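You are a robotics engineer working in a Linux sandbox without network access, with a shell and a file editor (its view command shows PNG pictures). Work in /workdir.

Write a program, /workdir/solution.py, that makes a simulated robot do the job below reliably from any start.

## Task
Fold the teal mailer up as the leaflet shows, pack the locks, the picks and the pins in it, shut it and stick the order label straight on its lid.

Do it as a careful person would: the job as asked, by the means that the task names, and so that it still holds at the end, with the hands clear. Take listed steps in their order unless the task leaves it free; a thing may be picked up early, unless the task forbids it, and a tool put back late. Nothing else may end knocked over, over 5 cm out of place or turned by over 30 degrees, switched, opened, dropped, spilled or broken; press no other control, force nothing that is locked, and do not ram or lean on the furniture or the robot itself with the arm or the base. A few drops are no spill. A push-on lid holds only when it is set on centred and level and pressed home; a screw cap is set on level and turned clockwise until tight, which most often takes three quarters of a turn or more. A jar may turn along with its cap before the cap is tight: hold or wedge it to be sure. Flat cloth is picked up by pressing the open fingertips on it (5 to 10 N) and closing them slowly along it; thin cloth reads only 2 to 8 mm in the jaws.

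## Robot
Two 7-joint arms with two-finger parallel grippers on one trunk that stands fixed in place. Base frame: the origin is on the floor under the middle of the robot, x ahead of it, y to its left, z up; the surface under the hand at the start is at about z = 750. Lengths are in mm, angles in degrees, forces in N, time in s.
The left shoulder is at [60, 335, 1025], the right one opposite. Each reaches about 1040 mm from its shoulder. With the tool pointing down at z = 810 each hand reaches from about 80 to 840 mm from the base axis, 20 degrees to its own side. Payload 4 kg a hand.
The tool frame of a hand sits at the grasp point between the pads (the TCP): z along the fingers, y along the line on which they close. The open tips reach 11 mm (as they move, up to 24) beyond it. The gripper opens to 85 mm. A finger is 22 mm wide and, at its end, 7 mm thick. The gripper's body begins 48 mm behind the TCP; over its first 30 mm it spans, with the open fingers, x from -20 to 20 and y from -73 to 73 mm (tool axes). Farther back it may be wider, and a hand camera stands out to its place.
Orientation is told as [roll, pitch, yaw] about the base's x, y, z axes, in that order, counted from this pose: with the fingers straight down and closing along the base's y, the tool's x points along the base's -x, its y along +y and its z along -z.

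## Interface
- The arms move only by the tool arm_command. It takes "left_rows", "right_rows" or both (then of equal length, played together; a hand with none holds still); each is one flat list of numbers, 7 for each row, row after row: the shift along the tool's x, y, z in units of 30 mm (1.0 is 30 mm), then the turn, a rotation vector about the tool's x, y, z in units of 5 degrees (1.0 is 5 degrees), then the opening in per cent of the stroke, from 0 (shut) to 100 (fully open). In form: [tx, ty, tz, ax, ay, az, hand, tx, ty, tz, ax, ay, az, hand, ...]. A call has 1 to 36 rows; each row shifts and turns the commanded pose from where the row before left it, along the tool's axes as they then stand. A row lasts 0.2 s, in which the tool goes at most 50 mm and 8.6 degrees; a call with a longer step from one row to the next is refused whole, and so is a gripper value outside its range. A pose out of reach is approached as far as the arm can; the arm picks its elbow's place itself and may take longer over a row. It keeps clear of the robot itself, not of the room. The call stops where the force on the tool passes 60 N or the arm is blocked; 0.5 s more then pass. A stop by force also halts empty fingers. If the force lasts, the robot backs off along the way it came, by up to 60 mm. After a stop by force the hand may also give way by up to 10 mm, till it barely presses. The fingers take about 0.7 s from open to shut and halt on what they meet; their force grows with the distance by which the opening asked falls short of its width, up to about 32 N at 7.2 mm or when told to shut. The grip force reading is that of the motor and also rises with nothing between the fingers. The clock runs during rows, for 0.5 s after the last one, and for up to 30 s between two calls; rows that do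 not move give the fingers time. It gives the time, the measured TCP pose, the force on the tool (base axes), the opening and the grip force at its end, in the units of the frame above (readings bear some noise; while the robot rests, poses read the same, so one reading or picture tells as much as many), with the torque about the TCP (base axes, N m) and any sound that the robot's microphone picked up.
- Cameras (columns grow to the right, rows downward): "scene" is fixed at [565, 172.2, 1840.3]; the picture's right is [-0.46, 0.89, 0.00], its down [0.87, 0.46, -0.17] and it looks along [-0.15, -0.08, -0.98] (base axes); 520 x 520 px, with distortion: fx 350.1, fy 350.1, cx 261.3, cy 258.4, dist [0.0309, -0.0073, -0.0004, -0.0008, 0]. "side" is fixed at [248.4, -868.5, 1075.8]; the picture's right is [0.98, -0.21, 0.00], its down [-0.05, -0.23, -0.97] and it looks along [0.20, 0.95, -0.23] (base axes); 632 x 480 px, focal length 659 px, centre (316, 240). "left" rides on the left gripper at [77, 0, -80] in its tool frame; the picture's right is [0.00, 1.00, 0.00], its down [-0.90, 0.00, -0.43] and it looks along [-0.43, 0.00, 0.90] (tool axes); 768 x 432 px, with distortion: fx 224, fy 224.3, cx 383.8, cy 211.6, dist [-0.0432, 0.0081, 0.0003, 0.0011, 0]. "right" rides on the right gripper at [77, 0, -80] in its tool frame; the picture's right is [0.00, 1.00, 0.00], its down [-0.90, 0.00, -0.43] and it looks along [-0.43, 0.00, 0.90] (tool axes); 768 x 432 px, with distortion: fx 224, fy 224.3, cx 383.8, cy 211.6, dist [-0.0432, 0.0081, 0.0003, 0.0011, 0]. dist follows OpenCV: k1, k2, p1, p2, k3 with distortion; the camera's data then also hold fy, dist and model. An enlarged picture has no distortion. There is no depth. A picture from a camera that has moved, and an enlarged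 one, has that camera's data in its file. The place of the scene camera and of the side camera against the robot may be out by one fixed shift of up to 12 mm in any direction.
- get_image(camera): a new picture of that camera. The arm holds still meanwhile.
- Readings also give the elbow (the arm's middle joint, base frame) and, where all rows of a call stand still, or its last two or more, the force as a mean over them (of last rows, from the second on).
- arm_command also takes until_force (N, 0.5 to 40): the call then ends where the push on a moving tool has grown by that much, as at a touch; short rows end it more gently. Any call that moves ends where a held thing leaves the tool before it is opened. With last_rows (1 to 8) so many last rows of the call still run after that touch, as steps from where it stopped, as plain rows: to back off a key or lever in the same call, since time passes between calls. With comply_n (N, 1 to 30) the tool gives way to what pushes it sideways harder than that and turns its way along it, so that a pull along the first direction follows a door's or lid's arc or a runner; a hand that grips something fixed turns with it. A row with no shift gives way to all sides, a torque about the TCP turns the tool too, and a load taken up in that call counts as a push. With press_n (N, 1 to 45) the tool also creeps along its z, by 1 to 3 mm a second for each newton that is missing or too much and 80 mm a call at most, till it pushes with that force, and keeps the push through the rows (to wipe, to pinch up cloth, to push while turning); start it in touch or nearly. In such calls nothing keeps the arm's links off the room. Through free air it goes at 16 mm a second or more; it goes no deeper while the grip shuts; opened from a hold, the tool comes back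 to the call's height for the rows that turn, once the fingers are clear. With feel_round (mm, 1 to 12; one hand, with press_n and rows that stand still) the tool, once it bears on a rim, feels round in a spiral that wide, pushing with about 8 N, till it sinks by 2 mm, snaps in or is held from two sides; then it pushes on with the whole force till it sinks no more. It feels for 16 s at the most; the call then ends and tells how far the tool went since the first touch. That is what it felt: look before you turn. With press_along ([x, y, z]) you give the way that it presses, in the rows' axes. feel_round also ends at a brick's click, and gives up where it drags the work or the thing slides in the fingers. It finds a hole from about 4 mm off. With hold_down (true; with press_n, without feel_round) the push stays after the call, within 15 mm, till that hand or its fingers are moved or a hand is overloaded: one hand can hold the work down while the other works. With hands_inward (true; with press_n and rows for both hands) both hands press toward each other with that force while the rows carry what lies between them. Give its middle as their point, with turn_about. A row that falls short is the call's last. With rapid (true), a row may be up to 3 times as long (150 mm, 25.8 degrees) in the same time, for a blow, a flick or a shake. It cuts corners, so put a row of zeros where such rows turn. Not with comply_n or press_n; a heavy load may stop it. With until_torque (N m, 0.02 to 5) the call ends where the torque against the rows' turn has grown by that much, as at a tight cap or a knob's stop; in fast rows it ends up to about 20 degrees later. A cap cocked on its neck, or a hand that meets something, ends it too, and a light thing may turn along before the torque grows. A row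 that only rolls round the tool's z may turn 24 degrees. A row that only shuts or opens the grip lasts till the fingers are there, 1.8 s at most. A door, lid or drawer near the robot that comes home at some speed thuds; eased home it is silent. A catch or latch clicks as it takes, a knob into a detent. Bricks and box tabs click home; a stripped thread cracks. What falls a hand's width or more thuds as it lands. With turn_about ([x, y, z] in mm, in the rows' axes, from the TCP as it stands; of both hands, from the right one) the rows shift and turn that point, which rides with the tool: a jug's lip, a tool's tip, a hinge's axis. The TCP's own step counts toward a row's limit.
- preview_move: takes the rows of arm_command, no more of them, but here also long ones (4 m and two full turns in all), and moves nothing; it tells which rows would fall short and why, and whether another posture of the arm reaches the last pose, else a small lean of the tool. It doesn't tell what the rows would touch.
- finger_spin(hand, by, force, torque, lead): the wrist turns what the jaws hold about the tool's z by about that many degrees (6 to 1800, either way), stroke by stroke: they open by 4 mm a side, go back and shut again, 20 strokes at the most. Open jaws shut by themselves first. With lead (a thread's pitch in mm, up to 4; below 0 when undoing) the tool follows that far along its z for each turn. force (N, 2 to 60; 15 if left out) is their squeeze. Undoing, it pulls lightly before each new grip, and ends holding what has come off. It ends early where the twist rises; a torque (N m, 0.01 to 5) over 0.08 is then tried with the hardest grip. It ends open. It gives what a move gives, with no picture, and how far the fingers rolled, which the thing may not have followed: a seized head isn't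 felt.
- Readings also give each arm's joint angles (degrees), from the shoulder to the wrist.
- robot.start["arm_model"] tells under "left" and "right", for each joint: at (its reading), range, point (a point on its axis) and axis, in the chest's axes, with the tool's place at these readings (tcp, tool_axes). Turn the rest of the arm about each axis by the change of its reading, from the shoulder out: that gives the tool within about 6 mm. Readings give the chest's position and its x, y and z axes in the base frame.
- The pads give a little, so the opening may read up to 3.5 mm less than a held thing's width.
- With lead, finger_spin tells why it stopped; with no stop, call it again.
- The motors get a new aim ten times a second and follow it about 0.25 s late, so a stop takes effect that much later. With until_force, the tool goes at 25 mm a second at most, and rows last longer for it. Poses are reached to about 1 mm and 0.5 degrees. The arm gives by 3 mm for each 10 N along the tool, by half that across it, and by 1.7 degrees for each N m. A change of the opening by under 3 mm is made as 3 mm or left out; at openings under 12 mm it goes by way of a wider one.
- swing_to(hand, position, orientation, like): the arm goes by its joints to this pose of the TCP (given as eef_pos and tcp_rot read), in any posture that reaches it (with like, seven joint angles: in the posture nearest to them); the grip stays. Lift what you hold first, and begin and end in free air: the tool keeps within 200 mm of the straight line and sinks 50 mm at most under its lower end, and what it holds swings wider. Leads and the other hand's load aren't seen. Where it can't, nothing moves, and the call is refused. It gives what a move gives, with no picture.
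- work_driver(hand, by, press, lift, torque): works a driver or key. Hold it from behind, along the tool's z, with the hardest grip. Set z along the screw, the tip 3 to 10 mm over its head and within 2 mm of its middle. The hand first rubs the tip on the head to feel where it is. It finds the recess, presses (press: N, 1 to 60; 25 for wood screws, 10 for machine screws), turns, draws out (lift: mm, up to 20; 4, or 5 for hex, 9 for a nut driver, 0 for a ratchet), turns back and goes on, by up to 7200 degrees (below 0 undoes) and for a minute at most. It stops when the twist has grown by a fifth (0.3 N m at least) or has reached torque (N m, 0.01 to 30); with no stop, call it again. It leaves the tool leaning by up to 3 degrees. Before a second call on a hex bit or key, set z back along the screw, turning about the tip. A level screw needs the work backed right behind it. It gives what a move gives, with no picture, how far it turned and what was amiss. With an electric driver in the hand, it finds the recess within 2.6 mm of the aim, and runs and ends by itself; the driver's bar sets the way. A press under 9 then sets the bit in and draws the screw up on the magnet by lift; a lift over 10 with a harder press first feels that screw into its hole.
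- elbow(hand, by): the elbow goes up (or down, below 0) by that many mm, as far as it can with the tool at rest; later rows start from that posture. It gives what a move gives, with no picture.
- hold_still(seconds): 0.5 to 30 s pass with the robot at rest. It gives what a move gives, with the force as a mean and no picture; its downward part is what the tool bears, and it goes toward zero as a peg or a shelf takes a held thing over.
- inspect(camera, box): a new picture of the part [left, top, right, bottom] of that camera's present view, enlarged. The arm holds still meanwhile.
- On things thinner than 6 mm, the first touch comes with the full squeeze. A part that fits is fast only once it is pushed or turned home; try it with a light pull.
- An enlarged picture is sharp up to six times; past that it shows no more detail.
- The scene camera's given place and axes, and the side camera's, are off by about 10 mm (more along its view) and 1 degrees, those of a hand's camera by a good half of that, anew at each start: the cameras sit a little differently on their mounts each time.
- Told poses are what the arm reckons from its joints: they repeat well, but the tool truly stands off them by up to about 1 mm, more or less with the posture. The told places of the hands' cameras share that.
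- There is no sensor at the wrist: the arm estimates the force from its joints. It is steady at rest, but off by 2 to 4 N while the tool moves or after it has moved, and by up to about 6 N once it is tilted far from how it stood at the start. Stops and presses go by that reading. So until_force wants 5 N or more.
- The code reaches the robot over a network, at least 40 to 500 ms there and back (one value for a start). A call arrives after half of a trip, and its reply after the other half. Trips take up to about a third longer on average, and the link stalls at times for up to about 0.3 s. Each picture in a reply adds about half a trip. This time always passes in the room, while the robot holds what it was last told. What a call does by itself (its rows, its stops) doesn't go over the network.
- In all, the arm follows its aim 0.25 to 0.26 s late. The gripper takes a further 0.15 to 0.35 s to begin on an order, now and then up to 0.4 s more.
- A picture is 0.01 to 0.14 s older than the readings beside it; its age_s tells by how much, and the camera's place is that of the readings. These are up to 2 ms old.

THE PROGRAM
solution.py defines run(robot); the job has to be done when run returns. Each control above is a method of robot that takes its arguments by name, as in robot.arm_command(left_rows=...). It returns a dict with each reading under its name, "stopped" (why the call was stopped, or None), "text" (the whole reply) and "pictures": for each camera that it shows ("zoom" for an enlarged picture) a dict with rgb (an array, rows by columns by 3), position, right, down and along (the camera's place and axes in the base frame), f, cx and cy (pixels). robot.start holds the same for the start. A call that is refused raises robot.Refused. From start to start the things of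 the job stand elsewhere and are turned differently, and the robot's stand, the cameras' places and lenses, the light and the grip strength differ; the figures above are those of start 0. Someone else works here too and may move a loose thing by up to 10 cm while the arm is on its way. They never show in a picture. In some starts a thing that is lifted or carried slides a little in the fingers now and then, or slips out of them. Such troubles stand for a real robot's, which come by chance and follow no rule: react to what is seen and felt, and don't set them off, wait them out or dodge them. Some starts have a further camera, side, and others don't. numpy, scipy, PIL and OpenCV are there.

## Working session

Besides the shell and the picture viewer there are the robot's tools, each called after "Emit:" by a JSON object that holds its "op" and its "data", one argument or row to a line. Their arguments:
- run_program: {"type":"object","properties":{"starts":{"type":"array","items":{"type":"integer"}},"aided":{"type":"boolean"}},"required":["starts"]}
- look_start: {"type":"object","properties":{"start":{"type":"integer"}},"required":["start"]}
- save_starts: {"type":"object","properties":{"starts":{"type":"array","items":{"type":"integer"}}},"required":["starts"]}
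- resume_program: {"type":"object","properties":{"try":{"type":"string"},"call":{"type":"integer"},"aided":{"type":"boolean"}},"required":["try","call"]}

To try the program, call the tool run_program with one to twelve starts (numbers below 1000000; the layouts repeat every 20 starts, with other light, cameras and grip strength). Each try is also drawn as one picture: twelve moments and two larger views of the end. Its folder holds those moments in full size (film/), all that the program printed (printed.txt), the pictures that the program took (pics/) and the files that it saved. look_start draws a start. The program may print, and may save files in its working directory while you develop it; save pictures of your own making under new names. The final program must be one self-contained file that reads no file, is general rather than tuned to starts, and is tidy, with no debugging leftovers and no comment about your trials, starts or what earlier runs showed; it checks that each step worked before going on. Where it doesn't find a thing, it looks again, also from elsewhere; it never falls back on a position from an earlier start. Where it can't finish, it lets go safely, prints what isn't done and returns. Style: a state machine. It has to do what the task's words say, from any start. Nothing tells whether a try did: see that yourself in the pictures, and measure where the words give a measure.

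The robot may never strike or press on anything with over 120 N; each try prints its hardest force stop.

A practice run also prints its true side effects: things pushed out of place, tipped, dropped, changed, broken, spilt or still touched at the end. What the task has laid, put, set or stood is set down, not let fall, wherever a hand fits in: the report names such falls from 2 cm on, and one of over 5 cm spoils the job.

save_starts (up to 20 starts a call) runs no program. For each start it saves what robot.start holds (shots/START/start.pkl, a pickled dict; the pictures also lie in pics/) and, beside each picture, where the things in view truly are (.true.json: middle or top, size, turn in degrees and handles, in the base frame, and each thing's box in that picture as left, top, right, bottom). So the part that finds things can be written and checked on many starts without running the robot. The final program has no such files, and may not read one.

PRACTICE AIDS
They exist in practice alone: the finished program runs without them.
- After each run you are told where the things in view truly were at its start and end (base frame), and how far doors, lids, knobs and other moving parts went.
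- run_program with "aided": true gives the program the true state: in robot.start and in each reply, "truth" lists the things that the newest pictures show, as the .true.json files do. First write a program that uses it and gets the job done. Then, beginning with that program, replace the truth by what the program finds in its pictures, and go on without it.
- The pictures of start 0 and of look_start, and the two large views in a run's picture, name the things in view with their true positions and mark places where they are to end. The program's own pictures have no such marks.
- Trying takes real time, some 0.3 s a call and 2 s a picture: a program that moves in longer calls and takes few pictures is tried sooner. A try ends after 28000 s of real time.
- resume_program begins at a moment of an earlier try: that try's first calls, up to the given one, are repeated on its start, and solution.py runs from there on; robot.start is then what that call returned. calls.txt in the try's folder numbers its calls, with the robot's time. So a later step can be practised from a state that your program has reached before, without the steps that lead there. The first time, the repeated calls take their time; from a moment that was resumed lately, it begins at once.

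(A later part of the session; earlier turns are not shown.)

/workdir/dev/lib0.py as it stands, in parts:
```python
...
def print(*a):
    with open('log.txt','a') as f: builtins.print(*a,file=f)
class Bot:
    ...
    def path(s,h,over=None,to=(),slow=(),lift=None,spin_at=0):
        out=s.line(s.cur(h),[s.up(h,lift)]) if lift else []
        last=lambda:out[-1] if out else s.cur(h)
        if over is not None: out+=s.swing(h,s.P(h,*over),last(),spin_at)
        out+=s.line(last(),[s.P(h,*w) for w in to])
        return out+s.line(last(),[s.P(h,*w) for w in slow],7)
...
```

```bash
cd /workdir; cmp solution.py runs/105_start3000/solution.py && echo "solution.py is the tried one"; python3 - <<'E'
import glob,os
from PIL import Image, ImageDraw
runs=sorted(glob.glob('/workdir/runs/105_start*'))
W=Image.new('RGB',(1600,1200))
for i,d in enumerate(runs):
    f=sorted(glob.glob(d+'/pics/*_right.png'))[-1]
    im=Image.open(f).convert('RGB').crop((264,0,504,240)).resize((400,400),Image.LANCZOS)
    ImageDraw.Draw(im).text((4,4),d[-4:]+' '+os.path.basename(f),fill=(255,0,0)); W.paste(im,((i%4)*400,(i//4)*400))
W.save('/tmp/end.png')
E
ls runs/105_start3002/pics/*.png | xargs -n1 basename | head -28 | tr '\n' ' '
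```

```text
solution.py is the tried one
000_left.png 000_right.png 000_scene.png 000_side.png 008_left.png 009_right.png 012_left.png 013_right.png 017_left.png 018_right.png 021_right.png 023_right.png 026_left.png 027_right.png 036_left.png 037_right.png 045_left.png 047_right.png 055_left.png 057_right.png 080_left.png 081_right.png 086_left.png 088_right.png 106_left.png 107_right.png 124_left.png 139_right.png xargs: basename: terminated by signal 13
```

View /tmp/end.png

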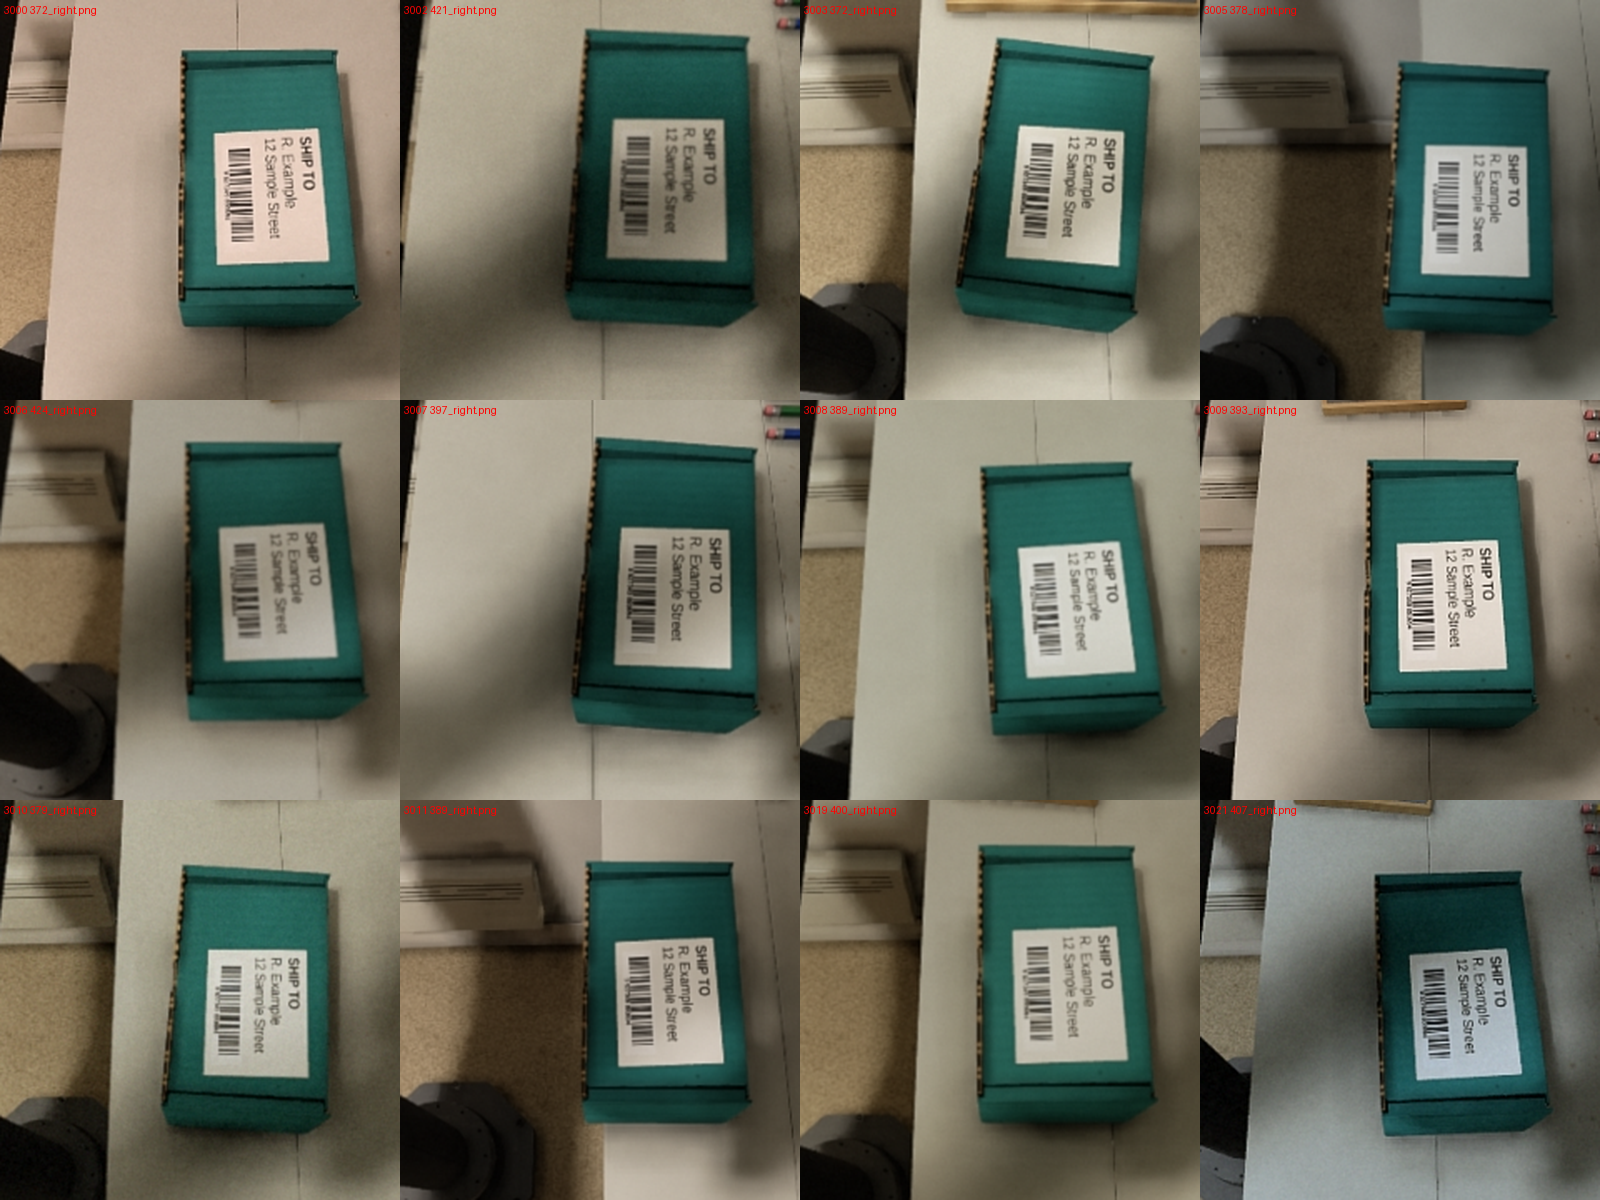

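View /workdir/runs/105_start3002/film.png

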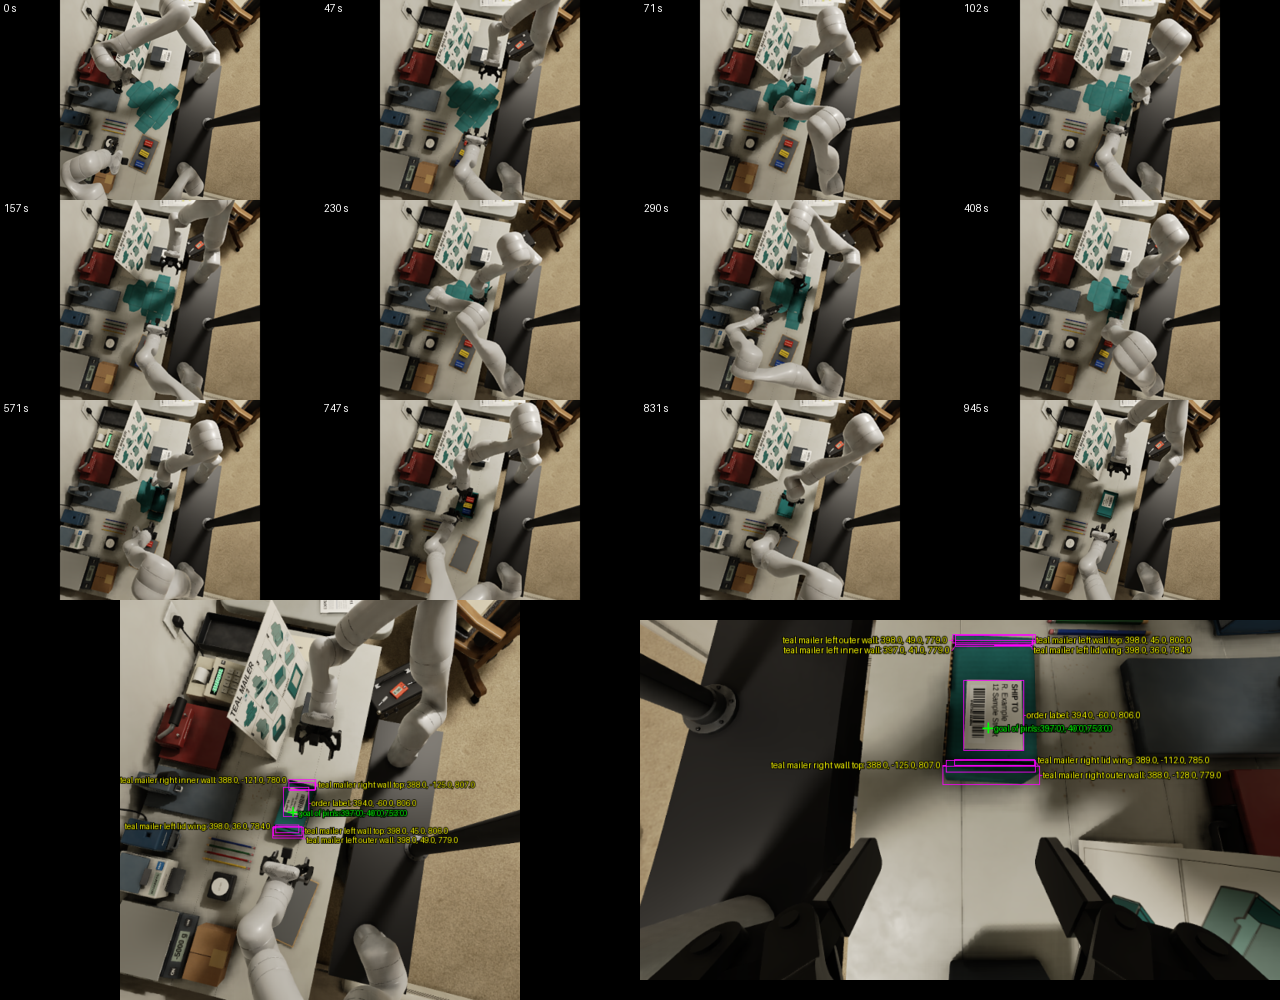

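```bash
cd /workdir; cmp solution.py runs/105_start3021/solution.py && echo "identical to the tried build"; python3 -c "import ast;ast.parse(open('solution.py').read());print('parses')"; grep -n "^import\|^from" solution.py; echo "-- file access / truth / leftovers:"; grep -nE "open\(|pickle|truth|LOG\(|imwrite|\.save\(|TODO|debug" solution.py; echo "-- prints:"; grep -n "print(" solution.py; echo "-- words about trials:"; grep -niE "#.*(trial|start [0-9]|earlier run|tested|seed)" solution.py; echo done
```

```text
identical to the tried build
parses
10:import math
11:import re
12:from collections import Counter, namedtuple
13:from functools import partial
14:from itertools import product
16:import cv2
17:import numpy as np
18:from scipy.optimize import least_squares
19:from scipy.spatial.transform import Rotation
-- file access / truth / leftovers:
-- prints:
1562:                print(f"While freeing the {HAND[side]} hand: {trouble}")
1580:                print(f"Setback in '{self.state}': {trouble}")
1586:            print("Not done:", ", ".join(order[order.index(self.state):-1]))
1588:            print("The mailer is folded, packed, shut and labelled.")
-- words about trials:
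done
```

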